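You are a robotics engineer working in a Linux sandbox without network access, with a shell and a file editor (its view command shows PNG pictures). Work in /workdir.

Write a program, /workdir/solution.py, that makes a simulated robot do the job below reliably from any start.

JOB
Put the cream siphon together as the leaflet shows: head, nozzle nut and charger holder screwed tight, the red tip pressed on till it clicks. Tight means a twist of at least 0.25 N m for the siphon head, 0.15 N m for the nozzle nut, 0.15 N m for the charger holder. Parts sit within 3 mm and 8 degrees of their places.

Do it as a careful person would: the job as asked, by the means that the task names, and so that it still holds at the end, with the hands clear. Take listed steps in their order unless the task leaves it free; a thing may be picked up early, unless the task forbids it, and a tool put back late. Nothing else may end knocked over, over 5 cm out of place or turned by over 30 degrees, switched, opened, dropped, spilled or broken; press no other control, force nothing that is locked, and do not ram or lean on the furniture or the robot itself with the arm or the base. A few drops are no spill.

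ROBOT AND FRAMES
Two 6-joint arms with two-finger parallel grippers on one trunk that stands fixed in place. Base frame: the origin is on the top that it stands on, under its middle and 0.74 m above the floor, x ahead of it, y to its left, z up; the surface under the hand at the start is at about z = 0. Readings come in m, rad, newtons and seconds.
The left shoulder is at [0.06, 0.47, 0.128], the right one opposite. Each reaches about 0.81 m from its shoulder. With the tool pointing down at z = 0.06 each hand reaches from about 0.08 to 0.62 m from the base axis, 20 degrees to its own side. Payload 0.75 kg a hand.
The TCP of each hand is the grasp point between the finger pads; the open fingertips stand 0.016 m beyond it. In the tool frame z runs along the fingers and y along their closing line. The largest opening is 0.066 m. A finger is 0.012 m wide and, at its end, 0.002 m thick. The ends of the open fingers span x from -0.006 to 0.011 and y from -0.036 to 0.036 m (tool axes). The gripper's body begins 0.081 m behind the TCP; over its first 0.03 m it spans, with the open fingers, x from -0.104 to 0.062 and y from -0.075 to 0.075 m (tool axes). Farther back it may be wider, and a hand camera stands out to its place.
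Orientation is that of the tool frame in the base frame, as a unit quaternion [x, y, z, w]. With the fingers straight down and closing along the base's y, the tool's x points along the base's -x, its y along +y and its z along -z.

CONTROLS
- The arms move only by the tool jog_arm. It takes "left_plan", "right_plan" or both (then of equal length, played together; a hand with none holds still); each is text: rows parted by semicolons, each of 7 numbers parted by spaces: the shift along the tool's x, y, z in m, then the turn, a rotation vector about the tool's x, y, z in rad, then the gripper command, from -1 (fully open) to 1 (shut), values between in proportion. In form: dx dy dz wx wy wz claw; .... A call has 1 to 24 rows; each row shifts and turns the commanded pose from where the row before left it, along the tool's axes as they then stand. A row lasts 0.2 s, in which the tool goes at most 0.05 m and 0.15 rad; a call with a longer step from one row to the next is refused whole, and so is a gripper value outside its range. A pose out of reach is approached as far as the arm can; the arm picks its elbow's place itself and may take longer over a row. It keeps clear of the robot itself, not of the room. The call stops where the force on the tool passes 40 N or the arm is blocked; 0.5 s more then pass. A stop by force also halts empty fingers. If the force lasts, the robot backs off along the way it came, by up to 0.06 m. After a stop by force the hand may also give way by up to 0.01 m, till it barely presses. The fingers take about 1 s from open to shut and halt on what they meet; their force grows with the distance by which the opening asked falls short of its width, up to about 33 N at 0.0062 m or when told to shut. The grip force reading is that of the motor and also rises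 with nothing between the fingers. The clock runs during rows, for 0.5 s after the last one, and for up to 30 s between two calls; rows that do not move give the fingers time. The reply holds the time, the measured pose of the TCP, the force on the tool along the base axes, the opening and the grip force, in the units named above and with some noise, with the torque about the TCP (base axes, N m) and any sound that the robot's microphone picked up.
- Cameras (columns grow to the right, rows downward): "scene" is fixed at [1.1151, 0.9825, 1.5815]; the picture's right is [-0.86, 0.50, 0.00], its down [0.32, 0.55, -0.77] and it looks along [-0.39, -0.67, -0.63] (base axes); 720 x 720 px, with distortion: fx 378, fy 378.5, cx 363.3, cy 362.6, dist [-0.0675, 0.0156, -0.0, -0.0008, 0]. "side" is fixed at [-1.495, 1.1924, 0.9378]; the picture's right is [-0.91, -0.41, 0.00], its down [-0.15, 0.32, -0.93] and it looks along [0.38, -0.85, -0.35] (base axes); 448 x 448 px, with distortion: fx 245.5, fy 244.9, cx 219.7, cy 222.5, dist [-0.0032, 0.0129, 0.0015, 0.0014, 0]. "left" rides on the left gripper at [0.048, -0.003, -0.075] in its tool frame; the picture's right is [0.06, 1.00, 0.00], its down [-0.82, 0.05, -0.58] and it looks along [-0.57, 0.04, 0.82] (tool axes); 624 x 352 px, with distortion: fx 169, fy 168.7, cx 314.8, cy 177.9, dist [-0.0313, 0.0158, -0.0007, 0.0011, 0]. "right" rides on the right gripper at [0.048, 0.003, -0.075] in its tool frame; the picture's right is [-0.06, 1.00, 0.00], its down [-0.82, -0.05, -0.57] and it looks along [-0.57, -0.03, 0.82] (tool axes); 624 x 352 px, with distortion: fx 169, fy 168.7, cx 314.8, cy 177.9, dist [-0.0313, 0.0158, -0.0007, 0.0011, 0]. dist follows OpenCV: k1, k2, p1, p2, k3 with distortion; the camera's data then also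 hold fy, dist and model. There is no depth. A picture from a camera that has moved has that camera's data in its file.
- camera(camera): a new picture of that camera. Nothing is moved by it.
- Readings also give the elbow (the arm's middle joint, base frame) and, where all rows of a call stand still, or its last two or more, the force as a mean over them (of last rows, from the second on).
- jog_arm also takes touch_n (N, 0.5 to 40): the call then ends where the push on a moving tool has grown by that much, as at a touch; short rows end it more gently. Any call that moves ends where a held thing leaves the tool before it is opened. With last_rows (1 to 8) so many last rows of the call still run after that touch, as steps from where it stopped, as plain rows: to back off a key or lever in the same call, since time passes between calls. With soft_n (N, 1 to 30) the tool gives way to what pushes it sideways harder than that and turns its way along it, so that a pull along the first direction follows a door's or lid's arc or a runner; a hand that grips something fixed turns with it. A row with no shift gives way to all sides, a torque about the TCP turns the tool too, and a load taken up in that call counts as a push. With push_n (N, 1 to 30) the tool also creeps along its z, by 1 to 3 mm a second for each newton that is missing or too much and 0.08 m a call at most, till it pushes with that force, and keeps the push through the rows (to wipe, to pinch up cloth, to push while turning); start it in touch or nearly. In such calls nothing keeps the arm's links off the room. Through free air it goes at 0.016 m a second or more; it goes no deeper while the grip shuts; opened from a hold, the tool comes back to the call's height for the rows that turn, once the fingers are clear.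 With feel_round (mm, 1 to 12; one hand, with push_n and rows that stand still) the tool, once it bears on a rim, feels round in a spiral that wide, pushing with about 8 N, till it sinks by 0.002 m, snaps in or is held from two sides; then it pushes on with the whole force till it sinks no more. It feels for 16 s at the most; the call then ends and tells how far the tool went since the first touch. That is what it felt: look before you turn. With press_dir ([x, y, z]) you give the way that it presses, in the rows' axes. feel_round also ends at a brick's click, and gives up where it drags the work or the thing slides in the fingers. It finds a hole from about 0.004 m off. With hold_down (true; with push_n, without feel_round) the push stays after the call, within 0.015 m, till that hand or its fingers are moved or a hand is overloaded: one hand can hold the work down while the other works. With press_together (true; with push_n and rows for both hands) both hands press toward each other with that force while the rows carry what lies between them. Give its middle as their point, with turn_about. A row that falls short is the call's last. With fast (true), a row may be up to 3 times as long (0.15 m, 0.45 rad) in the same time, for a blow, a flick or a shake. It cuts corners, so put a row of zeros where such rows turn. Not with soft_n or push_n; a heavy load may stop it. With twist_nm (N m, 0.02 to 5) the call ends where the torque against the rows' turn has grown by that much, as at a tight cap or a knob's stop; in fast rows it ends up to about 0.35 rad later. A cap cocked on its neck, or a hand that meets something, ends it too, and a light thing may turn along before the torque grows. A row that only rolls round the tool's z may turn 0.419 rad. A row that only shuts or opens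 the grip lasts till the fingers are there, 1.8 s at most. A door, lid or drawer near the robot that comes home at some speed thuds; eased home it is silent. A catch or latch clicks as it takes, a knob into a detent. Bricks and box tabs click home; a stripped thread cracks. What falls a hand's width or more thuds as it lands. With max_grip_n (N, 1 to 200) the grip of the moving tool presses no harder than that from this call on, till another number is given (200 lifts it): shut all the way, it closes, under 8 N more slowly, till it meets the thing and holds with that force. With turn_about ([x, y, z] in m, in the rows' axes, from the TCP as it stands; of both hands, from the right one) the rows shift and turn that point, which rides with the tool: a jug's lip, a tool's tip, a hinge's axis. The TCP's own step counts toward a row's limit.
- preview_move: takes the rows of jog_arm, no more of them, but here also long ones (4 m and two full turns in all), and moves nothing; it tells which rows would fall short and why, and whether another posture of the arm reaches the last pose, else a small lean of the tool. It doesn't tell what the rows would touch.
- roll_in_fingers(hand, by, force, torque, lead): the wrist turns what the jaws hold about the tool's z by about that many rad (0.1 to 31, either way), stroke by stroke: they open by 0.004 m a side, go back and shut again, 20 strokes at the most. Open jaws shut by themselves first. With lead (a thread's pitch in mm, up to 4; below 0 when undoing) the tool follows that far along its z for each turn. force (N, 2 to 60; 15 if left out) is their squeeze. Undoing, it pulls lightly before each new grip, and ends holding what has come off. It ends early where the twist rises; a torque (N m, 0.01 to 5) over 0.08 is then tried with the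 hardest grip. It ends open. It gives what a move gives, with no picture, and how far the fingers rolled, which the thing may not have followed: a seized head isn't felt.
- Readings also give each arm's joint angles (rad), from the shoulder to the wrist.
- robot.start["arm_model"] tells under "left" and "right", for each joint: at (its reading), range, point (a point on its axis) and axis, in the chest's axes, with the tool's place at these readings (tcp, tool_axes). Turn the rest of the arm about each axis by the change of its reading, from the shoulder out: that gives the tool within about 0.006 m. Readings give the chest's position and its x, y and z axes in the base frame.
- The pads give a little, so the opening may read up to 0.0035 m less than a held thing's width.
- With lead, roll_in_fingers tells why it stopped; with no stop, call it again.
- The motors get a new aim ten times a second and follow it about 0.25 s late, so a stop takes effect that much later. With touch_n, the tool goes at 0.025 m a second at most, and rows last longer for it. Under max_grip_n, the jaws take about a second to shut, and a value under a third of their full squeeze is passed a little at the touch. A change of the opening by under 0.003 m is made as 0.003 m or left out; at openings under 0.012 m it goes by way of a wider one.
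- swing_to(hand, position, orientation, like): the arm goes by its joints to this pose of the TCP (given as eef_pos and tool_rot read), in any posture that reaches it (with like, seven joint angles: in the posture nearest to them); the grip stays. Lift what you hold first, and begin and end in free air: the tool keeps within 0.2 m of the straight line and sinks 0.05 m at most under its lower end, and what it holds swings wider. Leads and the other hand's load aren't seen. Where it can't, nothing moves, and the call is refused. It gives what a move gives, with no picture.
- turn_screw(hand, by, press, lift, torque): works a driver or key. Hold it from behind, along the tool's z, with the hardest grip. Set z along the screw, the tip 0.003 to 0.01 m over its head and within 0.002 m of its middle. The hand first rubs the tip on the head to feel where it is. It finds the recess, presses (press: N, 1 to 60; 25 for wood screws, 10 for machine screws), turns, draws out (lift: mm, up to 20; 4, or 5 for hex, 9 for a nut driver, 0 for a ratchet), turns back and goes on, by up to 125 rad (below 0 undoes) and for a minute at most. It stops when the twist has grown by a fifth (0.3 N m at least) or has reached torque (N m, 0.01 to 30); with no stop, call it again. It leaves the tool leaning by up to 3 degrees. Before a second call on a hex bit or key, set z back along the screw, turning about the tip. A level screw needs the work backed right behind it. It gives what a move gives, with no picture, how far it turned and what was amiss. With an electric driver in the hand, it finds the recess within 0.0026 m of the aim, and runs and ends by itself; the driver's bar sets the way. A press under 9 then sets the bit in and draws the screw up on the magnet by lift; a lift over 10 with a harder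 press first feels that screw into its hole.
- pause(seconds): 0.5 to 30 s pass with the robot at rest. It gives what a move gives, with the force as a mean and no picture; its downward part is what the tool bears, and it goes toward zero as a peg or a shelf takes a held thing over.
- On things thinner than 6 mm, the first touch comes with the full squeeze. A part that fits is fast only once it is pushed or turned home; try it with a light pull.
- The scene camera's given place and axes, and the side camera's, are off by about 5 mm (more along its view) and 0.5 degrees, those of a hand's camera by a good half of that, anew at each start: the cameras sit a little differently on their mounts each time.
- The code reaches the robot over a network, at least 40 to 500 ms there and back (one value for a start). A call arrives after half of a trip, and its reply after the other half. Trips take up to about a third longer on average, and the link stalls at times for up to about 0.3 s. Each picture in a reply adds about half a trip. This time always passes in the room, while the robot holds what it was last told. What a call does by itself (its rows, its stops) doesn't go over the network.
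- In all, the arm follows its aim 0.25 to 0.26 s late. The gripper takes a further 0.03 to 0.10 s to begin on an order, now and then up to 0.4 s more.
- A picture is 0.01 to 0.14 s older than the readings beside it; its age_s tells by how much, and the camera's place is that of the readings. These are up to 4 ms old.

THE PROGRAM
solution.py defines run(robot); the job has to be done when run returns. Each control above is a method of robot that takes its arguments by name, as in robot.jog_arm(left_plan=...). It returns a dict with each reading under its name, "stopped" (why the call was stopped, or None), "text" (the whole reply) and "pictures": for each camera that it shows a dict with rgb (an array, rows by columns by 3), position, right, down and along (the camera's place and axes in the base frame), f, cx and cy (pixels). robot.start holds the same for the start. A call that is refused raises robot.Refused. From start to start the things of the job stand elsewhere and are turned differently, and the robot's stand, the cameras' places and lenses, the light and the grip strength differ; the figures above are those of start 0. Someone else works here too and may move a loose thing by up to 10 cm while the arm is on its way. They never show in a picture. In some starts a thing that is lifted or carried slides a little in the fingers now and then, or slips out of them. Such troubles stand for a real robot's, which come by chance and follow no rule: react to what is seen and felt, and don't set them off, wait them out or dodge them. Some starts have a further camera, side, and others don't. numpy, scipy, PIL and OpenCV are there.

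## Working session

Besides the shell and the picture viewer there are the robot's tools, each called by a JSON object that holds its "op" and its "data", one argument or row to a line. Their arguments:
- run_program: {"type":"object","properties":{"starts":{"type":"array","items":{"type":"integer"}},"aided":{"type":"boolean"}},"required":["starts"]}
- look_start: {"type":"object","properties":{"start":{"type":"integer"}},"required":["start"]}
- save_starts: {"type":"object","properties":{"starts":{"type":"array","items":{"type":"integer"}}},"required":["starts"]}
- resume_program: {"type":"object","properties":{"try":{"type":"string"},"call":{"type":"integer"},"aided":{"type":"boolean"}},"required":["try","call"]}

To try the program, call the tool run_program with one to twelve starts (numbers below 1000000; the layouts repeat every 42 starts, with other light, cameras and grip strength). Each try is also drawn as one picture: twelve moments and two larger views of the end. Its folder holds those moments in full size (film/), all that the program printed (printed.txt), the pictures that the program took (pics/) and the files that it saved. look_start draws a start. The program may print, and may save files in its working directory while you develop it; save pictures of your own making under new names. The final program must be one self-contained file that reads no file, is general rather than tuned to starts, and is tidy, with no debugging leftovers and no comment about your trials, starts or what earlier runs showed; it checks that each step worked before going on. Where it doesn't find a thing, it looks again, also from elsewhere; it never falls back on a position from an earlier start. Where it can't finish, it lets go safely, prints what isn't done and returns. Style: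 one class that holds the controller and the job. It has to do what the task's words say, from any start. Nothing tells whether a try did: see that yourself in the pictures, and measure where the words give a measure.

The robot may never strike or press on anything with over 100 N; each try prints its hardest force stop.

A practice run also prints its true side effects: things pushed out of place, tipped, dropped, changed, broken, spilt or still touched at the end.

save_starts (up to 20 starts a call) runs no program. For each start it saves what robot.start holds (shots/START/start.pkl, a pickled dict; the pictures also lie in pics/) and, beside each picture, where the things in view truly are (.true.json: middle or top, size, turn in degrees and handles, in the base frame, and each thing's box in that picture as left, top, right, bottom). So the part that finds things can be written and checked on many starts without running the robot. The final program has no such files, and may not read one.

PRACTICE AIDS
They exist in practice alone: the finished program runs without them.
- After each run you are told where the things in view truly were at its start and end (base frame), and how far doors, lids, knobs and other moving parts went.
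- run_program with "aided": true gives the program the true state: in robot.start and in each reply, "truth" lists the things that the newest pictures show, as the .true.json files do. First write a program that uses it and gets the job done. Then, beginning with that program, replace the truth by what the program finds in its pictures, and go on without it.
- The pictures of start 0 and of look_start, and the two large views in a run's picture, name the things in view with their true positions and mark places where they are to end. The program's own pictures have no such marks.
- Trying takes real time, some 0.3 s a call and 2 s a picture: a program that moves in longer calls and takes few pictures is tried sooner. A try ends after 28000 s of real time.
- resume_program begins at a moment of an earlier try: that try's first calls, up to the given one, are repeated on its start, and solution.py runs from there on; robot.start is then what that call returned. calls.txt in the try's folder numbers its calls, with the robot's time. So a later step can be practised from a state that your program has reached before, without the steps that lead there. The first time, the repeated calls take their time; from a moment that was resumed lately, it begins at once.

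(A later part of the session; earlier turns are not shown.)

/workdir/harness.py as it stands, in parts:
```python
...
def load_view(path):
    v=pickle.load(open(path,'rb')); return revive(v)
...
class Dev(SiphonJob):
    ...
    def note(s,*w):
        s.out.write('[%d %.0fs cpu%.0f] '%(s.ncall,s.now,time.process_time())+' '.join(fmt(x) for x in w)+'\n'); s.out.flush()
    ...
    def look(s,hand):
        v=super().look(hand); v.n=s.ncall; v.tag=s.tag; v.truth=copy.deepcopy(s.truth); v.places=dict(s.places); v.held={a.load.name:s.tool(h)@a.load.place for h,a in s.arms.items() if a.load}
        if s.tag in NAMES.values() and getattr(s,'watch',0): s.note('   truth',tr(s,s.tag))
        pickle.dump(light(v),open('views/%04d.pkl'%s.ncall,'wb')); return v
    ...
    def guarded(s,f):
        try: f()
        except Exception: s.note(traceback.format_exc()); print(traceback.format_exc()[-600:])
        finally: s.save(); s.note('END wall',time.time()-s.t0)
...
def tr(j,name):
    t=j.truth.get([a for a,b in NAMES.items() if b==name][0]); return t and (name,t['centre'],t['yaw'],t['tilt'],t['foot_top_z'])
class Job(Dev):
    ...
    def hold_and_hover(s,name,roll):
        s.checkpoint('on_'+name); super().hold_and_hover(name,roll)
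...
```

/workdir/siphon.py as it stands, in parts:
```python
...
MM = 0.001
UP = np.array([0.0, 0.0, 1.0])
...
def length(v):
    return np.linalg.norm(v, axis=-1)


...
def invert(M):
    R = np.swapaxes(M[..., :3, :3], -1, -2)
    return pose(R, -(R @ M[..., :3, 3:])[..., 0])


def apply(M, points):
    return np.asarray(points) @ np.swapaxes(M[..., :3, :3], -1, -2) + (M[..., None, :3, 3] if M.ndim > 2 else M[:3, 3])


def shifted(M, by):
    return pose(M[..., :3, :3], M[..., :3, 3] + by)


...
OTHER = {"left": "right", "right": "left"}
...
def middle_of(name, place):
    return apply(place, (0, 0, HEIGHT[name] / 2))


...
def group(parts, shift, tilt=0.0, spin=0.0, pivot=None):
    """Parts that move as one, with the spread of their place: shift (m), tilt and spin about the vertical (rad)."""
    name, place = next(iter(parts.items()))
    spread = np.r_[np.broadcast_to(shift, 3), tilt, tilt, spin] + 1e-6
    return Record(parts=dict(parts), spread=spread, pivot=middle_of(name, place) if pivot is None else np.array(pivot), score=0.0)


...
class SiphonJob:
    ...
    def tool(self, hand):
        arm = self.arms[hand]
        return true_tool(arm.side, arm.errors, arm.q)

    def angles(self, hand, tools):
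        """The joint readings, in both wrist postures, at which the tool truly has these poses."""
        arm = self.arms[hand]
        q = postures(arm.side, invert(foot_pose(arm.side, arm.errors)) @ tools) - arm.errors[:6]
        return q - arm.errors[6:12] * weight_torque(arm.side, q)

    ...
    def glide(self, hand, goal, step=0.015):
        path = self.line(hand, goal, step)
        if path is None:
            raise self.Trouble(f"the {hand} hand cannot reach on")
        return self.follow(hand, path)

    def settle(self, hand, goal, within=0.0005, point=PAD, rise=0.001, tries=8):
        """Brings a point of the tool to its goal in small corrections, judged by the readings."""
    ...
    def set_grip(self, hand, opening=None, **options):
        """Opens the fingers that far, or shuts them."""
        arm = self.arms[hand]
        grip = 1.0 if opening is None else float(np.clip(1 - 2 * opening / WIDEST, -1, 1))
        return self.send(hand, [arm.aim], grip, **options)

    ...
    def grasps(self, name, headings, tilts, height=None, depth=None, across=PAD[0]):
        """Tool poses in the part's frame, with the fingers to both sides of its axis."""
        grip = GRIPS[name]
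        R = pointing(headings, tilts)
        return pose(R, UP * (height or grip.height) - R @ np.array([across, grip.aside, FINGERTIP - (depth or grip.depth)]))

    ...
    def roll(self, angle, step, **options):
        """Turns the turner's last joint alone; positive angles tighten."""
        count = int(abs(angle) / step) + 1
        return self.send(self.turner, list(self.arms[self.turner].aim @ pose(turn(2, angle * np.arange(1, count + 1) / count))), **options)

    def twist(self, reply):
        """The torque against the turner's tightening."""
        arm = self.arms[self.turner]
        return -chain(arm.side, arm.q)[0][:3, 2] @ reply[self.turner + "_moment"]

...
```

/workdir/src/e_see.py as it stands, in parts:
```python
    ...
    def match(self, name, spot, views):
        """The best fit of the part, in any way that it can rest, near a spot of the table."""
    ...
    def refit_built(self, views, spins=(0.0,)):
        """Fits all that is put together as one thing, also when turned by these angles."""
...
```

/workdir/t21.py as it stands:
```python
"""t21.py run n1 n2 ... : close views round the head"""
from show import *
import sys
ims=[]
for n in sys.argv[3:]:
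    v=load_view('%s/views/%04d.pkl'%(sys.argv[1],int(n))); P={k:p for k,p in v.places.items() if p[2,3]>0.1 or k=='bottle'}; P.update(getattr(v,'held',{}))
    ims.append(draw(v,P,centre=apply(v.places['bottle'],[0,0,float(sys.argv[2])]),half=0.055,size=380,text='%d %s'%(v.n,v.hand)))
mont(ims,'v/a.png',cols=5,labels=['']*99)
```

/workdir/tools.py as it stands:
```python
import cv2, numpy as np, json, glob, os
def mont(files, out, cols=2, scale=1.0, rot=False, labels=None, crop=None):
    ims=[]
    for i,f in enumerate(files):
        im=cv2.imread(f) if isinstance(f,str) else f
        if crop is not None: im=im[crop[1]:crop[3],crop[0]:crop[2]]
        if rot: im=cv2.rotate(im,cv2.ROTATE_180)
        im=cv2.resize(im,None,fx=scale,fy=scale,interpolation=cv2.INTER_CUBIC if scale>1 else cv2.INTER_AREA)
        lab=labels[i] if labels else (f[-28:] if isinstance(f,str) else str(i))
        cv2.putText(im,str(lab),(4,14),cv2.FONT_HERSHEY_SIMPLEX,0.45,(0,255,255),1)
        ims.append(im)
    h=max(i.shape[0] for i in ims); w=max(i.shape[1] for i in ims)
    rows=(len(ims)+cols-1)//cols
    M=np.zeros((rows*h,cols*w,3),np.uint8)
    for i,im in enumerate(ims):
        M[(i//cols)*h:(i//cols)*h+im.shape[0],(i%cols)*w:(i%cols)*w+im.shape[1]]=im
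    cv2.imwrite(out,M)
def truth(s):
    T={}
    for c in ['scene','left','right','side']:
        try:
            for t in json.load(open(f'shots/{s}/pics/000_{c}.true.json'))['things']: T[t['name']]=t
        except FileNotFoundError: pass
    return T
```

```bash
cd /workdir && cat > t26.py <<'E'
from harness import *
import sys
c=pickle.load(open(sys.argv[1]+'/calls.pkl','rb')); h=sys.argv[2]; o=OTHER[h]; np.set_printoptions(precision=2)
p0=None
for n,name,k,r,aims,_ in c:
    if int(sys.argv[3])<=n<=int(sys.argv[4]) and h+'_eef_pos' in r:
        p=np.array(r[h+'_eef_pos']); po=np.array(r[o+'_eef_pos'])
        if p0 is None: p0=p; o0=po
        print(n,'q6 %.2f'%r[h+'_joint angles'][6],(p-p0)*1000,'w %.1f'%(1000*r[h+'_grip_width']),r[h+'_grip_force'],r[h+'_ft_force'],r[h+'_moment'][2],'|',(po-o0)*1000,r[o+'_moment'][2])
E
python t26.py runs/022_start1 right 484 519; for s in 2 3; do grep "tighten" runs/022_start$s/log.txt | awk '{printf "%.2f:%.2f ", $5,$6} END{print ""}'; done
```

```text
484 q6 -2.60 [0. 0. 0.] w 35.1 0.1 [-2.3, -5.9, -3.7] -0.01 | [0. 0. 0.] 0.02
485 q6 -2.61 [-0.2  0.1  0. ] w 22.5 9.9 [-1.9, -7.9, 0.4] -0.02 | [0. 0. 0.] 0.03
486 q6 -2.61 [ 0.   0.6 -0.6] w 22.5 10.4 [0.6, 2.4, 8.3] -0.02 | [0. 0. 0.] 0.1
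487 q6 1.83 [ 0.2  0.  -1.6] w 22.2 8.8 [0.9, 0.3, 0.2] -0.04 | [-0.1  0.   0. ] 0.14
488 q6 1.82 [ 0.2  0.  -1.6] w 21.6 32.7 [1.2, 2.3, 2.3] -0.03 | [-0.1  0.   0. ] 0.11
489 q6 1.92 [ 0.2  0.  -1.6] w 21.6 32.4 [0.3, 1.7, 6.4] 0.13 | [0. 0. 0.] 0.05
490 q6 2.04 [ 0.2  0.  -1.6] w 21.6 32.4 [0.7, -0.9, 5.3] 0.1 | [0.2 0.1 0.1] 0.01
491 q6 2.15 [ 0.   0.1 -1.6] w 21.6 32.2 [0.1, 0.2, 5.4] 0.19 | [0.3 0.1 0.1] -0.08
492 q6 2.23 [ 0.   0.1 -1.6] w 21.6 31.9 [-0.1, -0.4, 5.5] 0.21 | [0.4 0.1 0.1] -0.08
493 q6 2.31 [-0.2  0.1 -1.6] w 21.6 32.2 [-0.2, 1.0, 4.5] 0.22 | [0.4 0.1 0.1] -0.1
494 q6 2.40 [-0.3  0.2 -1.6] w 21.6 32.0 [-0.2, 0.2, 3.2] 0.21 | [0.4 0.1 0.2] -0.15
495 q6 2.48 [-0.4  0.1 -1.7] w 21.6 32.6 [1.1, 1.3, 4.1] 0.23 | [0.4 0.1 0.1] -0.14
496 q6 2.55 [-0.5  0.2 -1.7] w 21.6 32.2 [0.0, 1.1, 3.4] 0.21 | [0.4 0.1 0.1] -0.12
497 q6 2.63 [-0.5  0.4 -1.7] w 21.6 32.7 [-0.6, 0.3, 0.7] 0.24 | [0.4 0.1 0.1] -0.17
498 q6 2.71 [-0.7  0.4 -1.7] w 21.9 33.4 [-0.6, -0.5, -0.2] 0.2 | [0.3 0.1 0.1] -0.14
499 q6 2.80 [-0.7  0.4 -1.7] w 21.9 32.6 [-0.2, 0.6, 0.7] 0.19 | [0.3 0.1 0.1] -0.17
500 q6 2.87 [-0.7  0.5 -1.7] w 21.9 32.8 [1.4, 3.3, 4.1] 0.14 | [0.3 0.1 0.1] -0.14
501 q6 2.87 [-0.5  0.4 -1.7] w 35.1 0.1 [0.0, -0.5, -0.5] 0.0 | [0.3 0.1 0.1] -0.01
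502 q6 -2.57 [-0.5  0.3 -1.7] w 35.1 0.0 [0.6, 0.8, 1.1] 0.06 | [0.3 0.1 0.1] 0.0
504 q6 -2.58 [-0.5  0.2 -1.7] w 35.1 0.0 [-2.7, -4.6, -3.2] 0.0 | [0.3 0.1 0.1] 0.0
505 q6 -2.58 [-0.8  0.  -0.9] w 22.2 10.1 [-2.2, -4.2, -0.4] -0.02 | [0.3 0.1 0.1] -0.01
506 q6 -2.58 [-0.7  0.1 -0.9] w 22.2 9.7 [-1.4, -0.5, 4.9] -0.04 | [0.3 0.1 0.1] 0.04
507 q6 -1.81 [ 0.4 -0.1 -2.5] w 22.2 9.6 [0.0, 1.6, -0.3] -0.09 | [-0.6 -0.1 -0.1] 0.05
508 q6 -1.82 [ 0.3  0.  -2.6] w 21.6 32.4 [1.5, 1.6, 2.6] -0.03 | [-0.6 -0.1 -0.1] 0.04
509 q6 -1.72 [ 0.2  0.2 -2.6] w 21.3 32.1 [1.4, -1.0, 1.8] 0.27 | [-0.6 -0.1 -0.1] -0.14
510 q6 -1.65 [ 0.1  0.1 -2.6] w 21.6 32.2 [-0.6, -2.2, 3.8] 0.25 | [-0.8 -0.1 -0.2] -0.12
511 q6 -1.56 [ 0.7 -0.2 -2.5] w 21.6 32.4 [0.2, -3.3, 0.0] 0.18 | [-0.8 -0.1 -0.1] -0.07
512 q6 -1.44 [ 1.2 -0.9 -2.7] w 21.0 31.6 [0.5, -4.7, 0.6] 0.2 | [-1.  -0.1 -0.1] -0.09
513 q6 -1.35 [ 2.1 -1.5 -2.4] w 20.4 28.6 [1.4, -4.9, 5.0] 0.08 | [-0.9 -0.1 -0.1] -0.01
514 q6 -1.23 [ 3.2 -2.3 -2.6] w 19.5 26.1 [2.6, -3.0, 5.0] 0.06 | [-0.7 -0.1  0.1] -0.06
515 q6 -1.12 [ 4.  -3.  -2.4] w 18.6 31.7 [1.2, -7.3, 4.9] 0.18 | [-0.4  0.   0.2] -0.06
516 q6 -1.00 [ 4.1 -3.9 -2. ] w 17.1 26.7 [0.8, -7.8, 3.1] 0.09 | [-0.1  0.1  0.3] 0.05
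517 q6 -0.87 [ 5.6 -4.  -2.2] w 0.0 23.1 [-0.3, -0.4, 0.2] -0.01 | [ 0.  -0.3  1.3] -0.03
518 q6 -0.76 [ 5.7 -4.  -2.2] w 0.0 23.4 [0.6, 0.1, 2.3] -0.01 | [ 0.3 -0.2  1.3] 0.05
519 q6 -0.64 [ 6.  -4.5 -2.1] w 0.0 23.2 [0.7, -1.0, 3.8] 0.03 | [0.9 0.3 1.6] -0.01
-1.15:0.57 1.58:0.09 1.70:0.12 1.82:0.16 1.90:0.22 1.97:0.17 2.06:0.17 2.14:0.20 2.22:0.17 2.30:0.17 2.37:0.21 2.45:0.26 2.54:0.11 2.65:0.23 2.74:0.05 2.85:0.33 -2.32:0.15 -2.20:0.20 -2.12:0.21 -2.04:0.21 -1.96:0.22 -1.88:0.19 -1.79:0.17 -1.71:0.14 -1.60:0.20 -1.52:0.26 -1.44:0.24 -1.36:0.18 -1.28:0.22 -1.20:0.17 1.85:0.20 1.92:0.26 2.00:0.31 2.07:0.37 
2.50:0.59 1.53:0.20 1.61:0.15 1.69:0.19 1.76:0.22 1.84:0.20 1.92:0.30 2.00:0.22 2.08:0.25 2.16:0.24 2.24:0.23 2.32:0.27 2.40:0.26 2.49:0.19 2.57:0.15 1.95:0.28 2.03:0.30 
```

```bash
cd /workdir && grep "CHECKPOINT on_nut" runs/022_start1/log.txt runs/022_start2/log.txt; cat > solution.py <<'E'
import sys; sys.path.insert(0,'/workdir')
from harness import *
def run(robot):
    j=Dev(robot,'/workdir/runs/022_start2/cp_before_charger.pkl')
    def job():
        j.tag='nut'; hand=j.turner; arm=j.arms[hand]
        j.hold_and_hover('nut',0.0)
        for k,(tipz,x) in enumerate([(10,0),(10,3),(4,3),(-4,3),(-4,0),(4,0),(-4,5)]):
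            def goal():
                T=j.places['nut']@j.grasps('nut',np.array([0.3,np.pi+0.3]),0.0,tipz*MM+0.0041,0.004,x*MM)
                return T[np.nanargmin(np.abs(j.angles(hand,T)[:,0,5]))]
            for up in ((0.04,0.02,0) if not k else (0,)):
                j.refit_built([j.look(hand)]); g=shifted(goal(),up*UP); j.glide(hand,g,0.007); j.settle(hand,g,0.002 if up else 0.0006,rise=0.002 if up else 0.001)
            j.set_grip(hand,max_grip_n=200); p=j.tool(hand)[:3,3]; F=[];W=[]
            for i in range(9):
                r=j.roll(0.07,0.04); F.append(j.twist(r)); W.append(arm.opening*1000)
                if W[-1]<W[0]-1.2: break
            j.note('GRIP',tipz,x,np.round(F,2),np.round(W,1),((j.tool(hand)[:3,3]-p)*1000).round(1),r[OTHER[hand]+'_moment'][2])
            j.set_grip(hand,0.034); j.look(hand); j.note(tr(j,'nut'),tr(j,'head')[2],tr(j,'bottle')[2])
    j.guarded(job)
E
grep "CHECKPOINT before_charger" runs/022_start2/log.txt
```

```text
runs/022_start1/log.txt:[437 623s cpu43] CHECKPOINT on_nut 437
runs/022_start1/log.txt:[542 799s cpu47] CHECKPOINT on_nut 542
runs/022_start1/log.txt:[657 994s cpu54] CHECKPOINT on_nut 657
runs/022_start1/log.txt:[706 1086s cpu57] CHECKPOINT on_nut 706
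runs/022_start1/log.txt:[829 1309s cpu66] CHECKPOINT on_nut 829
runs/022_start1/log.txt:[903 1429s cpu69] CHECKPOINT on_nut 903
runs/022_start2/log.txt:[352 608s cpu38] CHECKPOINT on_nut 352
[460 793s cpu41] CHECKPOINT before_charger 460
```

```bash
cd /workdir && grep -v "settle" runs/022_start4/log.txt | awk -F'[][ ]' '$2>=95 && $2<=160' | cut -c1-170 | head -40; grep -h "sunk" runs/022_start*/log.txt | awk '{printf "%s ",$5}'
```

```text
[95 166s cpu18] refit gasket 0.6289 [-0.221   0.0297  0.1328]
[100 173s cpu18] width gasket 0.0081
[101 175s cpu18] bring 1.22 [ 1.29  0.4   1.16  0.18  1.15 -0.25]
[106 183s cpu18] fit gasket 0.6428 [0.3421 0.7801 0.8892] top 0.6207 [ 0.9846 -0.9852  0.4064] eye [ 0.4392 -1.5696 -0.1415] first
[106 183s cpu18] offset [-1.5284  3.1133 32.0181] [ 0.0085 -0.0453]
[108 187s cpu18] lowered 10 True [0.2953 0.6207 8.9644]
[110 187s cpu19] fit gasket 0.6119 [-0.3064  0.4447  0.2918] top 0.6436 [0.4021 0.2948 0.5337] eye [ 0.8366 -0.7758 -0.0561] first
[110 187s cpu19] offset [-0.1503  1.1588  8.1028] [ 0.0124 -0.0136]
[115 192s cpu19] lowered 3 True [-0.2281  0.141   2.7465]
[117 192s cpu19] fit gasket 0.6753 [ 0.1312 -0.2708 -0.1538] top 0.6422 [-0.194  -0.0497  0.3264] eye [ 0.6631 -0.7341  0.0499] first
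[117 192s cpu19] offset [0.0081 0.0296 1.8218] [-0.0068  0.0043]
[118 193s cpu19]    sink [ 1.5644 -1.2841  2.7414] 4.379 7.466 [-0.9, 4.5, -0.4]
[119 194s cpu19]    sink [ 0.473  -0.9373  0.8884] 4.6 7.466 [-2.3, 8.2, -3.2]
[120 195s cpu19]    sink [-0.0196 -0.7534 -1.2823] 4.344 7.466 [0.9, -3.9, 7.8]
[121 196s cpu19]    sink [-0.1015 -0.5617 -1.3456] 7.249 7.466 [1.4, -5.1, 8.7]
[122 196s cpu19]    sink [-0.4031 -0.9534 -1.3336] 10.27 7.466 [0.4, -3.1, 8.6]
[123 197s cpu19] sunk 1.334
[126 198s cpu20] fit gasket 0.6228 [-0.07    0.2771  0.1005] top 0.6235 [-0.516   0.1992 -0.0907] eye [ 0.7202 -0.6907  0.1978] first
[126 198s cpu20] offset [ 0.8023 -0.3221  9.431 ] [ 0.0048 -0.0012]
[134 207s cpu20] lowered 3 True [0.2512 0.1544 2.2689]
[136 207s cpu20] fit gasket 0.6718 [ 0.0238 -0.1917 -0.2063] top 0.6635 [-0.248  -0.1876  0.1352] eye [ 0.4673 -0.7644  0.0767] first
[136 207s cpu20] offset [0.2226 0.4044 1.707 ] [-0.0017 -0.002 ]
[137 208s cpu20]    sink [-0.0937  0.0007 -1.3036] 0 7.453 [-1.0, 1.2, 1.1]
[138 209s cpu20]    sink [-0.8191 -0.78   -1.4958] 2.712 7.453 [-0.8, -1.3, 1.3]
[139 210s cpu20]    sink [-1.2723 -0.6886 -1.6496] 5.481 7.453 [-0.6, -1.0, 3.2]
[140 210s cpu20]    sink [-1.1686 -0.6147 -1.6793] 8.437 7.453 [-2.0, 3.0, 3.5]
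[141 211s cpu20] sunk 1.679
[144 212s cpu20] fit gasket 0.6118 [-0.0353  0.1154  0.0421] top 0.6371 [-0.3429 -0.3814 -0.1513] eye [ 0.6541 -0.6974  0.0087] first
[144 212s cpu20] offset [1.8684 1.8515 8.2594] [ 0.0045 -0.0122]
[146 215s cpu20] lowered 3 True [-0.2322 -0.2876  4.1508]
[148 215s cpu21] fit gasket 0.6379 [ 0.0267  0.0277 -0.103 ] top 0.6436 [-0.0421  0.0463  0.0515] eye [ 0.6118 -0.8894  0.148 ] first
[148 215s cpu21] offset [-0.3371  0.1134  3.4256] [-0.0002 -0.0056]
[149 216s cpu21]    sink [-0.904  -1.3134  1.8189] 0.5899 7.476 [1.7, -9.1, -0.2]
[150 217s cpu21]    sink [ 0.1634  0.3409 -0.6805] 0 7.476 [2.1, -10.6, 1.1]
[151 218s cpu21]    sink [-0.1915 -1.3074 -0.7354] 2.918 7.476 [0.9, -4.7, 8.3]
[152 219s cpu21]    sink [-0.3321 -0.5275 -0.8893] 5.687 7.476 [-2.5, 8.4, -0.4]
[153 220s cpu21]    sink [-0.4008 -0.6032 -1.0164] 8.496 7.476 [-0.8, -0.4, 5.5]
[154 220s cpu21] sunk 1.016
[157 221s cpu21] fit gasket 0.6467 [-0.0213 -0.0594 -0.0881] top 0.6389 [-0.8156  0.0798 -0.0899] eye [ 0.7696 -0.5234 -0.1093] first
[157 221s cpu21] offset [0.7085 1.6007 5.2318] [-0.0011 -0.0098]
-1.467 4.65 8.656 1.558 16.47 15.52 5.368 7.52 14.89 15.41 9.801 56.81 5.558 4.876 8.621 14.96 15.54 9.811 56.51 8.943 1.334 1.679 1.016 1.501 1.05 4.603 8.323 12.99 14.79 9.713 56.65 5.622 
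```

{"op": "resume_program", "data": {
  "try": "022_start2",
  "call": 460,
  "aided": true
}}

```text
start 2: the program ran to its end; ended at 965 s after 137 calls; force stops 0; side effects: cream bottle is still touched; picture: runs/023_start2/film.png
truly, at the start (base frame, m): siphon bottle middle [0.283, -0.013, 0.08], turned -62.0 degrees; head gasket middle [0.149, -0.022, 0.016], turned -52.0 degrees; valve piston middle [0.125, -0.119, 0.023], turned 52.0 degrees; gas charger middle [0.211, -0.162, 0.042], turned 150.0 degrees; siphon head middle [0.314, 0.164, 0.033], turned 117.0 degrees; charger holder middle [0.332, -0.196, 0.024], turned 43.0 degrees; tulip tip middle [0.091, -0.11, 0.019], turned -156.0 degrees; siphon parts board middle [0.234, -0.043, 0.014], turned -97.0 degrees; siphon leaflet middle [0.517, -0.065, 0.133], turned -99.0 degrees; green staff t-shirt middle [0.37, 0.395, 0.04], its own corners (two of the hem, then the upper outer ends) [[0.419, 0.279, 0.002], [0.255, 0.428, 0.002], [0.258, 0.41, 0.019], [0.423, 0.389, 0.001]], the middle of its top edge [0.307, 0.461, 0.011], 14% lying open
truly, at the end (base frame, m): siphon bottle middle [0.212, -0.087, 0.08], turned 13.0 degrees; gas charger middle [0.211, -0.162, 0.042], turned 150.0 degrees; siphon head middle [0.211, -0.076, 0.161], turned -85.0 degrees; nozzle nut middle [0.211, -0.071, 0.192], turned 58.0 degrees; charger holder middle [0.334, -0.195, 0.023], turned 39.0 degrees; tulip tip middle [0.092, -0.112, 0.018], turned -88.0 degrees; siphon parts board middle [0.234, -0.044, 0.014], turned -97.0 degrees; siphon leaflet middle [0.517, -0.065, 0.133], turned -99.0 degrees; grinder leaflet middle [0.237, -0.286, -0.187], turned -99.0 degrees; copper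 hopper middle [0.058, -0.138, -0.284], turned -99.0 degrees
truly, parts that move: grounds drawer slides from 0 (shut) to 75 (open) mm: 0 at the start, 0 to 0 on the way, 0 at the end; label printer cover turns from 0 (shut) to 100 (open) degrees: -0 at the start, -0 to -0 on the way, -0 at the end; print key of the label printer slides from 0 (shut) to 3 (open) mm: -0 at the start, -0 to -0 on the way, -0 at the end
```

```bash
cd /workdir; grep -v "settle\|refit" runs/023_start2/log.txt | cut -c1-220
```

```text
[460 793s cpu1] hold 0.8142 2 [ 1.39  0.43  2.23  0.25 -1.01 -0.14]
[468 807s cpu2] width bottle 0.0589
[487 834s cpu3] GRIP 10 0 [0.26 0.29 0.23 0.28 0.27 0.14 0.23 0.18 0.2 ] [21.7 21.7 21.7 22.  22.  21.7 21.7 21.7 21.7] [ 0.3 -2.1  0.3] -0.14
[489 835s cpu3] ('nut', [0.211, -0.07, 0.192], 77.0, 0, [0.175, 0.209]) -83 13
[507 857s cpu3] GRIP 10 3 [0.21 0.29 0.27 0.33 0.23 0.18 0.17 0.16 0.18] [21.7 21.7 21.7 22.  22.  22.  22.  22.  22. ] [ 1.8 -0.4  0.2] -0.12
[509 858s cpu3] ('nut', [0.21, -0.071, 0.192], 74.0, 0, [0.175, 0.209]) -83 13
[523 877s cpu3] GRIP 4 3 [0.11 0.26 0.38 0.33 0.32 0.26 0.24 0.2  0.14] [21.3 21.3 21.3 21.3 21.7 21.7 22.  22.  21.7] [ 1.1 -0.5  0.1] -0.1
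[525 878s cpu3] ('nut', [0.21, -0.071, 0.192], 69.0, 0, [0.175, 0.209]) -83 13
[539 896s cpu4] GRIP -4 3 [0.09 0.07 0.24 0.29 0.36 0.29 0.27 0.2  0.16] [21.7 21.3 21.3 21.3 21.3 21.7 22.  22.  22. ] [ 1.4 -0.4  0.1] -0.13
[541 897s cpu4] ('nut', [0.21, -0.071, 0.192], 66.0, 0, [0.175, 0.209]) -84 13
[558 919s cpu4] GRIP -4 0 [0.09 0.03 0.12 0.25 0.31 0.3  0.26 0.24 0.18] [21.7 21.3 21.3 21.3 21.3 21.7 21.7 22.  22. ] [ 0.8  0.3 -0.3] -0.14
[560 920s cpu4] ('nut', [0.211, -0.071, 0.192], 64.0, 0, [0.175, 0.209]) -84 13
[573 937s cpu4] GRIP 4 0 [0.16 0.08 0.13 0.23 0.31 0.33 0.33 0.28 0.32] [21.7 21.7 21.3 20.9 21.3 21.3 21.7 21.7 21.7] [ 1.2 -1.5 -0. ] -0.21
[575 938s cpu4] ('nut', [0.212, -0.07, 0.192], 59.0, 0, [0.175, 0.209]) -85 13
[595 963s cpu5] GRIP -4 5 [0.17 0.13 0.07 0.05 0.23 0.39 0.34 0.26 0.22] [22.  21.7 21.7 21.3 21.3 21.3 21.3 21.7 22. ] [ 2.8 -1.  -0.3] -0.15
[597 964s cpu5] ('nut', [0.211, -0.071, 0.192], 58.0, 0, [0.175, 0.209]) -85 13
[597 964s cpu5] END wall 1038
```

```bash
cd /workdir && sed -i 's/half=0.055/half=float(os.environ.get("HALF",0.055))/' t21.py && grep -n "gasket\|sunk" runs/022_start4/log.txt | awk -F'[][ ]' '$2>=200 && $2<=300' | cut -c1-150 | tail -12; ls runs/022_start4/views | awk '$1+0>225 && $1+0<275' | tr '\n' ' '
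```

```text
174:[225 309s cpu25] refit gasket 0.6327 [ 0.0105 -0.0351  0.0372]
176:[227 313s cpu25] width gasket 0.0074
178:[233 322s cpu25] fit gasket 0.6469 [ 0.6659 -0.1115 -0.5737] top 0.6662 [ 0.892  -0.334  -0.4057] eye [ 1.1961 -0.7311 -0.8247] first
183:[237 326s cpu26] fit gasket 0.6931 [-0.0971  0.0888  0.0541] top 0.6495 [-0.2438 -0.0562  0.5158] eye [ 0.8931 -0.7119 -0.5196] first
194:[248 335s cpu26] fit gasket 0.6503 [ 0.0777 -0.1623 -0.0371] top 0.6082 [-0.0004 -0.1986  0.0366] eye [ 0.8593 -0.7576 -0.5235] first
205:[258 343s cpu26] fit gasket 0.6728 [-0.091   0.1103  0.1093] top 0.638 [-0.134   0.1157  0.0473] eye [ 0.8127 -0.5779 -0.5862] first
212:[263 347s cpu27] fit gasket 0.6573 [ 0.1365 -0.157  -0.051 ] top 0.6201 [ 0.1012 -0.2193  0.0313] eye [ 0.8969 -0.8369 -0.5399] first
217:[266 350s cpu27] sunk 4.603
219:[270 353s cpu27] fit gasket 0.7244 [ 0.0418  0.3784 -0.1342] top 0.6404 [ 0.0737 -0.0035 -0.2065] eye [ 0.8682 -1.0981 -0.3198] first
220:[270 353s cpu27] inspect gasket 0.7244 [0.0017 0.3833 0.0723] 0.00412
221:[270 353s cpu27]    truth ('gasket', [0.2, -0.077, 0.148], -146.0, 0, [0.142, 0.153]) ('bottle', [0.2, -0.077, 0.08], -94.0, 0, [0.01, 0.15])
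222:[273 362s cpu27] DONE gasket ('gasket', [0.2, -0.077, 0.148], -146.0, 0, [0.142, 0.153]) ('bottle', [0.2, -0.077, 0.08], -94.0, 0, [0.01, 0.15])
0231.pkl 0232.pkl 0233.pkl 0236.pkl 0237.pkl 0247.pkl 0248.pkl 0257.pkl 0258.pkl 0262.pkl 0263.pkl 0269.pkl 0270.pkl 
```

```bash
cd /workdir && HALF=0.036 python t21.py runs/022_start4 0.145 106 135 136 262 263
```

```text
(no output)
```

View /workdir/v/a.png

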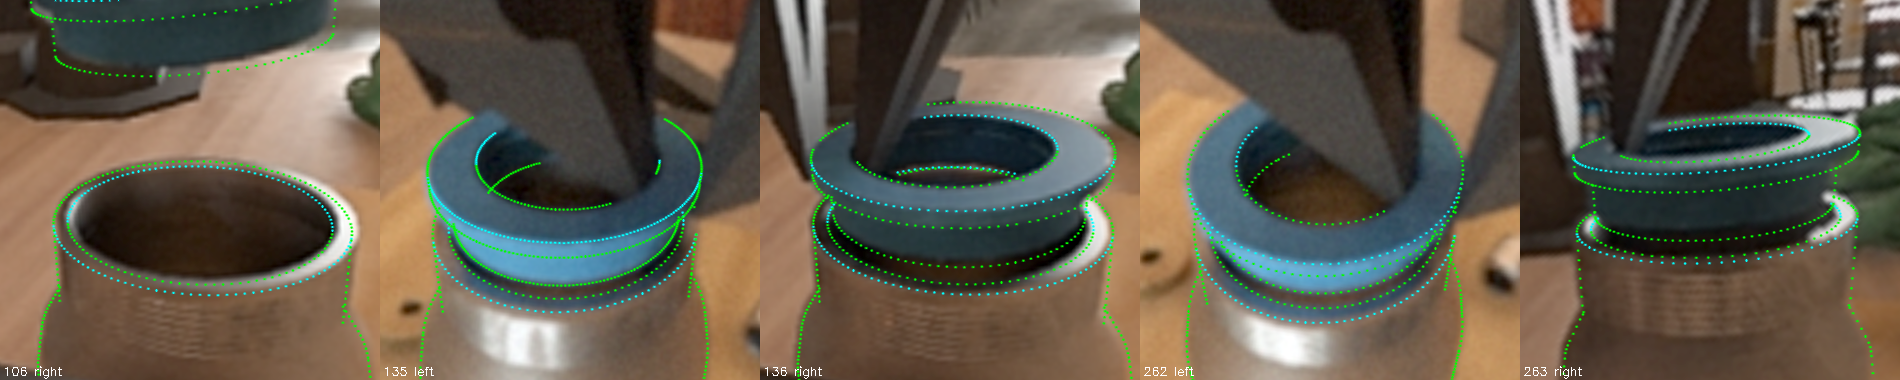

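```bash
cd /workdir && cat > t27.py <<'E'
from show import *
import sys
np.set_printoptions(precision=1)
for run in sorted(glob.glob('runs/%s_start*'%sys.argv[1])):
    last={}; prev=None; out=[]
    for f in sorted(glob.glob(run+'/views/*.pkl')):
        v=pickle.load(open(f,'rb'))
        for name,P in v.held.items():
            T=invert(v.hands[0][0]); 
            if length(T[:3,3]-middle_of(name,P))<0.08:
                G=invert(P)@T; pad=apply(G,[PAD[0],0,FINGERTIP-GRIPS[name].depth]); c=apply(invert(G),GRIPS[name].height*UP)
                if not out or out[-1][0]!=name or v.n-out[-1][1]>30: out.append(None)
                out[-1]=(name,v.n,'%s x%.1f deep%.1f t%.1f'%(name[:3],(c[0]-PAD[0])*1000,(FINGERTIP-c[2]-GRIPS[name].depth)*1000,np.arccos(-G[2,2])))
    print(run[5:],' | '.join(o[2] for o in out))
E
python t27.py 022; grep -h "inspect" runs/022_start[234]/log.txt | awk '{$1="";$2="";$3="";print}' | sort | cut -c1-70 | awk '{printf "%s;", $0} END{print ""}'; grep -h "press" runs/022_start[234]/log.txt | awk '{printf "%s/%s ", $(NF-1),$NF} END{print ""}'; grep -h "lowered" runs/022_start*/log.txt | awk '{print $5,$6}' | sort | uniq -c; grep -v "^$" runs/022_start4/log.txt | awk -F'[][ ]' '$2>=95 && $2<=100' | cut -c1-120
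```

```text
022_start1 gas x-46.1 deep23.2 t1.4 | hea x-54.5 deep-25.3 t0.8 | pis x-41.6 deep-6.4 t0.6 | nut x-41.9 deep-13.7 t0.6
022_start2 gas x-5.3 deep-47.7 t1.6 | hea x-70.2 deep-0.3 t0.5 | pis x-23.4 deep-8.8 t2.2 | nut x-47.5 deep-27.7 t1.9 | cha x-65.8 deep-6.0 t1.6 | hol x-55.4 deep23.1 t0.5 | tip x-1.2 deep2.2 t1.6
022_start3 gas x-65.6 deep23.2 t0.8 | hea x26.4 deep-27.5 t0.9 | pis x5.0 deep-29.0 t1.6 | nut x38.7 deep-29.9 t1.3 | cha x-49.0 deep17.0 t0.8 | hol x-51.4 deep32.1 t0.4 | tip x-68.5 deep0.6 t1.1
022_start4 gas x-53.7 deep29.1 t1.3 | gas x-71.9 deep21.4 t0.9 | hea x-0.3 deep0.8 t0.3 | pis x-66.9 deep41.1 t0.6 | nut x-2.4 deep-8.8 t0.8 | nut x-33.7 deep-23.9 t2.1 | cha x1.1 deep2.3 t0.0 | hol x-65.5 deep6.6 t0.6 | tip x37.4 deep-45.1 t1.6
   inspect charger 0.6087 [-0.7472 -0.6743 1.0535] 0.02984;   inspect charger 0.6689 [ 0.1356 0.5115 -0.028 ] 0.00525;   inspect charger 0.7144 [-0.8041 -0.1823 0.8012] 0.0136;   inspect gasket 0.4352 [-0.5123 0.259 -2.0499] 0.0449;   inspect gasket 0.7244 [0.0017 0.3833 0.0723] 0.00412;   inspect gasket 0.7305 [-0.0773 0.3992 -0.2139] 0.01524;   inspect gasket 0.7986 [-0.5368 -0.2287 -0.1779] 0.01108;   inspect head 0.5439 [ 0.1879 0.3491 -0.9254] 0.01245;   inspect head 0.5543 [ 0.6173 -0.2999 4.2025] 0.008099;   inspect head 0.5747 [-0.0831 0.4319 -0.1927] 0.004912;   inspect head 0.5921 [0.1622 0.1411 5.2097] 0.01253;   inspect head 0.5971 [0.2175 1.0548 0.0574] 0.01609;   inspect head 0.61 [0.1256 0.353 8.3614] 0.02653;   inspect holder 0.6793 [-0.2852 0.334 -0.771 ] 0.01284;   inspect holder 0.6983 [-0.0588 -0.3171 6.1863] 0.01638;   inspect holder 0.6991 [-0.0565 0.6392 6.6692] 0.009683;   inspect holder 0.7426 [-0.7888 0.2674 5.5224] 0.01098;   inspect holder 0.7576 [-0.5167 0.7681 -0.5484] 0.005696;   inspect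 holder 0.7644 [-0.5294 -0.1687 -0.3548] 0.001841;   inspect nut 0.5831 [ 0.2007 -0.4807 4.4484] 0.03987;   inspect nut 0.6065 [ 0.1196 -0.2539 3.8667] 0.05279;   inspect nut 0.6172 [0.2943 0.4472 3.6179] 0.02928;   inspect nut 0.674 [-0.0521 0.1921 1.0845] 0.006506;   inspect nut 0.6759 [0.3376 0.3247 0.7189] 0.01196;   inspect nut 0.683 [0.0235 0.7483 1.2654] 0.02145;   inspect nut 0.6844 [0.1581 0.0603 0.9079] 0.02014;   inspect nut 0.7122 [ 0.0995 -0.1489 0.7572] 0.008633;   inspect nut 0.7245 [ 0.1653 -0.1699 0.7053] 0.001557;   inspect nut 0.7271 [-1.4165 6.4447 0.9443] 0.02439;   inspect piston 0.629 [-0.1517 -0.2723 -0.3435] 0.009724;   inspect piston 0.6602 [-0.2327 -0.1017 -0.1818] 0.09553;   inspect piston 0.7468 [ 0.358 0.6009 -0.0622] 0.0401;   inspect tip 0.6354 [-2.3483 -0.3956 6.4458] 0.02482;   inspect tip 0.6769 [-0.0563 -0.0547 5.2654] 0.01878;   inspect tip 0.6902 [0.2767 0.5484 5.891 ] 0.00795;   inspect tip 0.7427 [-0.687 0.2509 2.0909] 0.05102;   inspect tip 0.7626 [ 0.154 -0.0816 0.7202] 0.02644;   inspect tip 0.7862 [ 0.2679 -0.1494 0.7752] 0.001959;
-0.0832]/5.4 -0.0815]/9.1 ]/11.7 ]/17.7 -1.7321]/22.7 -2.1504]/17.5 ]/15.1 -2.2437]/15.2 ]/17 -6.1323]/24.9 -0.2621]/5.5 -0.0941]/9.5 -0.7709]/13 -0.9506]/13.4 -3.2029]/17.7 -3.4749]/16.2 -5.0947]/18.2 0.0424]/7.9 -0.0575]/2.5 -0.6478]/11 -3.7671]/17.1 -4.2466]/16.1 
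     26 10 True
     12 3 False
     49 3 True
      4 8 True
[95 166s cpu18] refit gasket 0.6289 [-0.221   0.0297  0.1328]
[96 168s cpu18]    settle [-1.1 -0.9  0.5] [ 2. -2.  1.]
[97 169s cpu18]    settle [-1.4  1.1 -0.8] [ 7.  2. -1.]
[98 170s cpu18]    settle [ 0.4 -0.9  0.2] [-7. -3. -4.]
[99 171s cpu18]    settle [ 0.4 -0.4  0.3] [-5. -0. -2.]
[100 173s cpu18] width gasket 0.0081
```

```bash
cd /workdir && sed -i 's/T=invert(v.hands\[0\]\[0\]); /T=min((invert(h[0]) for h in v.hands),key=lambda T:length(apply(T,PAD)-apply(P,GRIPS[name].height*UP)))/' t27.py && python t27.py 022; grep -v "settle\|sink\|tighten" runs/022_start4/log.txt | awk -F'[][ ]' '$2>=622 && $2<=700' | cut -c1-170 | head -30
```

```text
022_start1 gas x-1.0 deep1.7 t0.5 | hea x1.5 deep-0.8 t0.6 | pis x-1.4 deep-2.2 t0.5 | nut x-0.6 deep7.3 t1.7
022_start2 gas x0.1 deep0.6 t0.1 | hea x-0.4 deep0.3 t0.5 | pis x-0.2 deep3.2 t0.3 | nut x1.0 deep0.8 t0.0 | cha x-0.0 deep0.3 t0.5 | hol x0.6 deep3.1 t1.7 | tip x-1.2 deep2.2 t1.6
022_start3 gas x0.6 deep-0.2 t0.1 | hea x-0.0 deep0.2 t0.5 | pis x1.6 deep3.2 t0.2 | nut x1.1 deep0.4 t0.9 | cha x1.1 deep1.3 t0.2 | hol x0.8 deep1.7 t1.8 | tip x0.6 deep1.9 t1.6
022_start4 gas x-0.1 deep1.0 t0.5 | gas x-0.6 deep-1.0 t0.3 | hea x-0.3 deep0.8 t0.3 | pis x1.2 deep4.0 t0.4 | nut x-0.1 deep1.6 t1.3 | nut x0.1 deep0.9 t0.2 | cha x1.1 deep2.3 t0.0 | hol x-0.1 deep3.0 t1.7 | tip x-1.0 deep0.7 t1.1
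[622 879s cpu50] fit nut 0.5702 [-0.2601 -1.5987  0.279 ] top 0.223 [0.7597 3.0431 1.9389] eye [-0.8665 -1.026  -0.3175] first
[622 879s cpu50] TROUBLE the bottle is not where it stood
[681 976s cpu52]    match tip [ 0.0406 -0.1752  0.    ] [(0.74, 0.1), (0.65, -0.0), (0.72, 0.1), (0.65, -0.0)]
[681 976s cpu52] found tip 0.7366 [ 0.0409 -0.1746  0.0089] [-0.7119 -0.6973  0.0838]
[681 976s cpu53]    match holder [ 0.3867 -0.0675  0.    ] [(0.76, -0.0), (0.76, -0.0), (0.76, -0.0), (0.76, -0.0)]
[681 976s cpu53] found holder 0.7631 [ 0.3852 -0.0659  0.0214] [ 0.3778 -0.9259 -0.0016]
[681 976s cpu54]    match charger [ 0.2277 -0.243   0.    ] [(0.81, 1.0), (0.23, -0.0), (0.2, 0.2)]
[681 976s cpu54] found charger 0.8105 [ 0.2279 -0.243   0.0423] [-0.0025 -0.0098  0.9999]
[686 991s cpu55] refit built 0.6597 [-8.7187  6.688   1.157 ] 0.4053
[690 1000s cpu56] fit nut 0.7245 [ 0.6511 -1.1027 -2.0171] top 0.5531 [ 0.9106 -0.7103  0.2776] eye [-1.4959  0.4487  0.5587] first
[690 1000s cpu56] inspect nut 0.7245 [ 0.1653 -0.1699  0.7053] 0.001557
[690 1000s cpu56]    truth ('nut', [0.18, -0.064, 0.192], -48.0, 0, [0.175, 0.209]) ('bottle', [0.196, -0.067, 0.08], -62.0, 0, [0.01, 0.15])
[690 1000s cpu56] CHECKPOINT on_nut 690
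[692 1007s cpu56] hold 0.8221 2 [ 1.26  0.37  2.34 -0.08 -1.12  0.12]
[695 1013s cpu56] refit built 0.5488 [ 0.6479  1.426  -0.8136] -0.03895
[698 1016s cpu56] refit built 0.5593 [ 0.1753 -0.1465  0.9327] 0.0115
[700 1019s cpu56] width bottle 0.0592
```

```bash
cd /workdir && grep -v "settle\|sink\|tighten" runs/022_start4/log.txt | awk -F'[][ ]' '$2>=582 && $2<=621' | cut -c1-170 | head -30; grep -v "settle\|sink" runs/022_start1/log.txt | awk -F'[][ ]' '$2>=385 && $2<=434' | cut -c1-150 | head -20; grep -h "head" runs/022_start[1-4]/log.txt | grep -A1 "inspect head" | grep truth | cut -c1-100 | awk '{print $5,$8,$10,$11,$12}'
```

```text
[582 804s cpu46] refit built 0.1737 [-4.5702  6.5729  1.8489] -0.007572
[582 804s cpu46] TROUBLE the bottle is not where it stood
[595 834s cpu48] refit built 0.624 [ 2.9336  5.7117 -0.6467] 0.09596
[601 849s cpu49] fit nut 0.7271 [-1.9663 -6.3821 -0.5682] top 0.4636 [ 0.4266 -0.8357 -1.5125] eye [-0.3636  0.0002  0.0578] 
[601 849s cpu49] inspect nut 0.7271 [-1.4165  6.4447  0.9443] 0.02439
[601 849s cpu49]    truth ('nut', [0.188, -0.069, 0.192], -50.0, 0, [0.175, 0.209]) ('bottle', [0.204, -0.073, 0.08], -64.0, 0, [0.01, 0.15])
[601 849s cpu49] grasp nut right cost 1.988 tilt 0.24 [ 1.17  0.07  1.48  0.16  1.44 -0.66]
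[605 857s cpu49] refit nut 0.5945 [-0.4956  1.6514 -0.3756]
[607 859s cpu49] refit nut 0.5789 [-0.2376  0.0074  0.2033]
[615 867s cpu49] width nut 0.0221
[616 870s cpu49] bring 0.8948 [ 1.19  0.09  1.43  0.14  1.43 -0.52]
[385 560s cpu40] DONE piston ('bottle', [0.183, -0.103, 0.07], -131.0, 0, [0.0, 0.14]) ('piston', [0.195, -0.113, 0.171], 122.0, 0, [0.158, 0.184])
[385 560s cpu40] CHECKPOINT before_nut 385
[390 570s cpu41]    match nut [0.2968 0.004  0.    ] [(0.65, 0.0), (0.39, 0.1), (0.43, -0.1), (0.36, 0.1)]
[390 570s cpu41] grasp nut left cost 2.366 tilt 1.55 [ 1.08  0.66  1.11  0.04  1.4  -0.9 ]
[393 575s cpu41] refit nut 0.598 [ 0.052  -0.4008 -0.7969]
[396 577s cpu41] refit nut 0.6189 [-0.2144 -0.0528 -0.2786]
[400 583s cpu41] width nut 0.0201
[401 585s cpu41] bring 1.789 [ 0.98  0.61  1.33 -1.43 -1.26  1.2 ]
[407 597s cpu42] fit nut 0.6339 [4.4759 4.6994 1.3149] top 0.5378 [-0.5599  0.8787  0.087 ] eye [0.4323 1.0572 0.6005] 
[407 597s cpu42] offset [ 0.4719  7.8136 33.32  ] [-0.0603 -0.0592]
[410 602s cpu42] lowered 10 True [-0.4389 -0.1229 10.1717]
[412 602s cpu42] fit nut 0.6187 [ 0.4004  0.2689 -0.5573] top 0.5164 [ 0.3822 -0.4585  0.3646] eye [1.0182 0.1265 1.4299] first
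[412 602s cpu42] offset [-0.7959  0.9871  9.1068] [-0.0177 -0.0347]
[417 608s cpu42] lowered 3 True [-0.3712 -0.0915  3.4868]
[419 608s cpu43] fit nut 0.6137 [ 0.1034  0.1517 -0.1163] top 0.5524 [0.135  0.132  0.1692] eye [0.9919 0.2146 1.5785] first
[419 608s cpu43] offset [-0.3815 -0.0396  3.0237] [-0.0046 -0.0051]
[432 619s cpu43] sunk 15.52
('head', 0.157], 0, [0.134, 0.18])
('head', 0.151], 0, [0.128, 0.174])
('head', 0.167], 0, [0.144, 0.19])
('head', 0.161], 0, [0.138, 0.184])
('head', 0.167], 0, [0.144, 0.19])
('head', 0.161], 0, [0.138, 0.184])
('head', 0.167], 0, [0.144, 0.19])
('head', 0.161], 0, [0.138, 0.184])
```

```bash
cd /workdir && cat > t28.py <<'E'
from show import *
import sys,re
np.set_printoptions(precision=1)
for run in sorted(glob.glob('runs/%s_start*'%sys.argv[1])):
    L=open(run+'/log.txt').read().split('\n'); out=[]
    for i,l in enumerate(L):
        m=re.match(r'\[(\d+) .*\] width (\w+)',l)
        if not m or 'bring' not in L[i+1] or m[2]=='bottle': continue
        name=m[2]; ns=[int(re.match(r'\[(\d+)',x)[1]) for x in L[:i] if 'refit '+name in x][-2:]
        later=[int(re.match(r'\[(\d+)',x)[1]) for x in L[i:] if '] fit '+name in x][:3]
        V=[load_view(run+'/views/%04d.pkl'%n) for n in ns]; P=V[1].places[name]; T=invert(V[1].hands[0][0])
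        spin=0.1 if abs(P[2,2])<0.6 or name=='head' else 0
        pt=lambda P:apply(P,GRIPS[name].height*UP)
        a,=fit([group({name:P},(0.002,0.002,0.001),0.01,spin)],V[1:],slack=0)
        b,=fit([group(a.parts,0.006,0.01,spin)],V[1:],slack=0)
        c,=fit([group(a.parts,0.006,0.01,spin)],V,slack=[0.0002,0])
        first=load_view(run+'/views/%04d.pkl'%(later[0]-1)); last=load_view(run+'/views/%04d.pkl'%(later[-1]-1))
        if name not in last.held: continue
        d=apply(last.hands[0][0],pt(last.held[name]))-apply(first.hands[0][0],pt(first.held[name]))
        out.append('%s true%.1f one%.1f two%.1f'%(name[:3],d[2]*1000,(pt(b.parts[name])-pt(a.parts[name]))@T[:3,2]*1000,(pt(c.parts[name])-pt(a.parts[name]))@T[:3,2]*1000))
    print(run[5:],' | '.join(out))
E
python t28.py 022 2>&1 | tail -5; grep -h "gap" runs/022*/log.txt
```

```text
                                                              ~~~~~~~~~^^^^^^^^^^^^^^^^^^^^^^^^^^^^^^^^^^^^^
  File "/workdir/harness.py", line 15, in load_view
    v=pickle.load(open(path,'rb')); return revive(v)
                  ~~~~^^^^^^^^^^^
FileNotFoundError: [Errno 2] No such file or directory: 'runs/022_start4/views/0758.pkl'
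[47 78s cpu18] gap 0.002055
[47 86s cpu17] gap 0.0008505
[47 87s cpu18] gap 3.718e-05
[47 76s cpu16] gap -0.0009613
```

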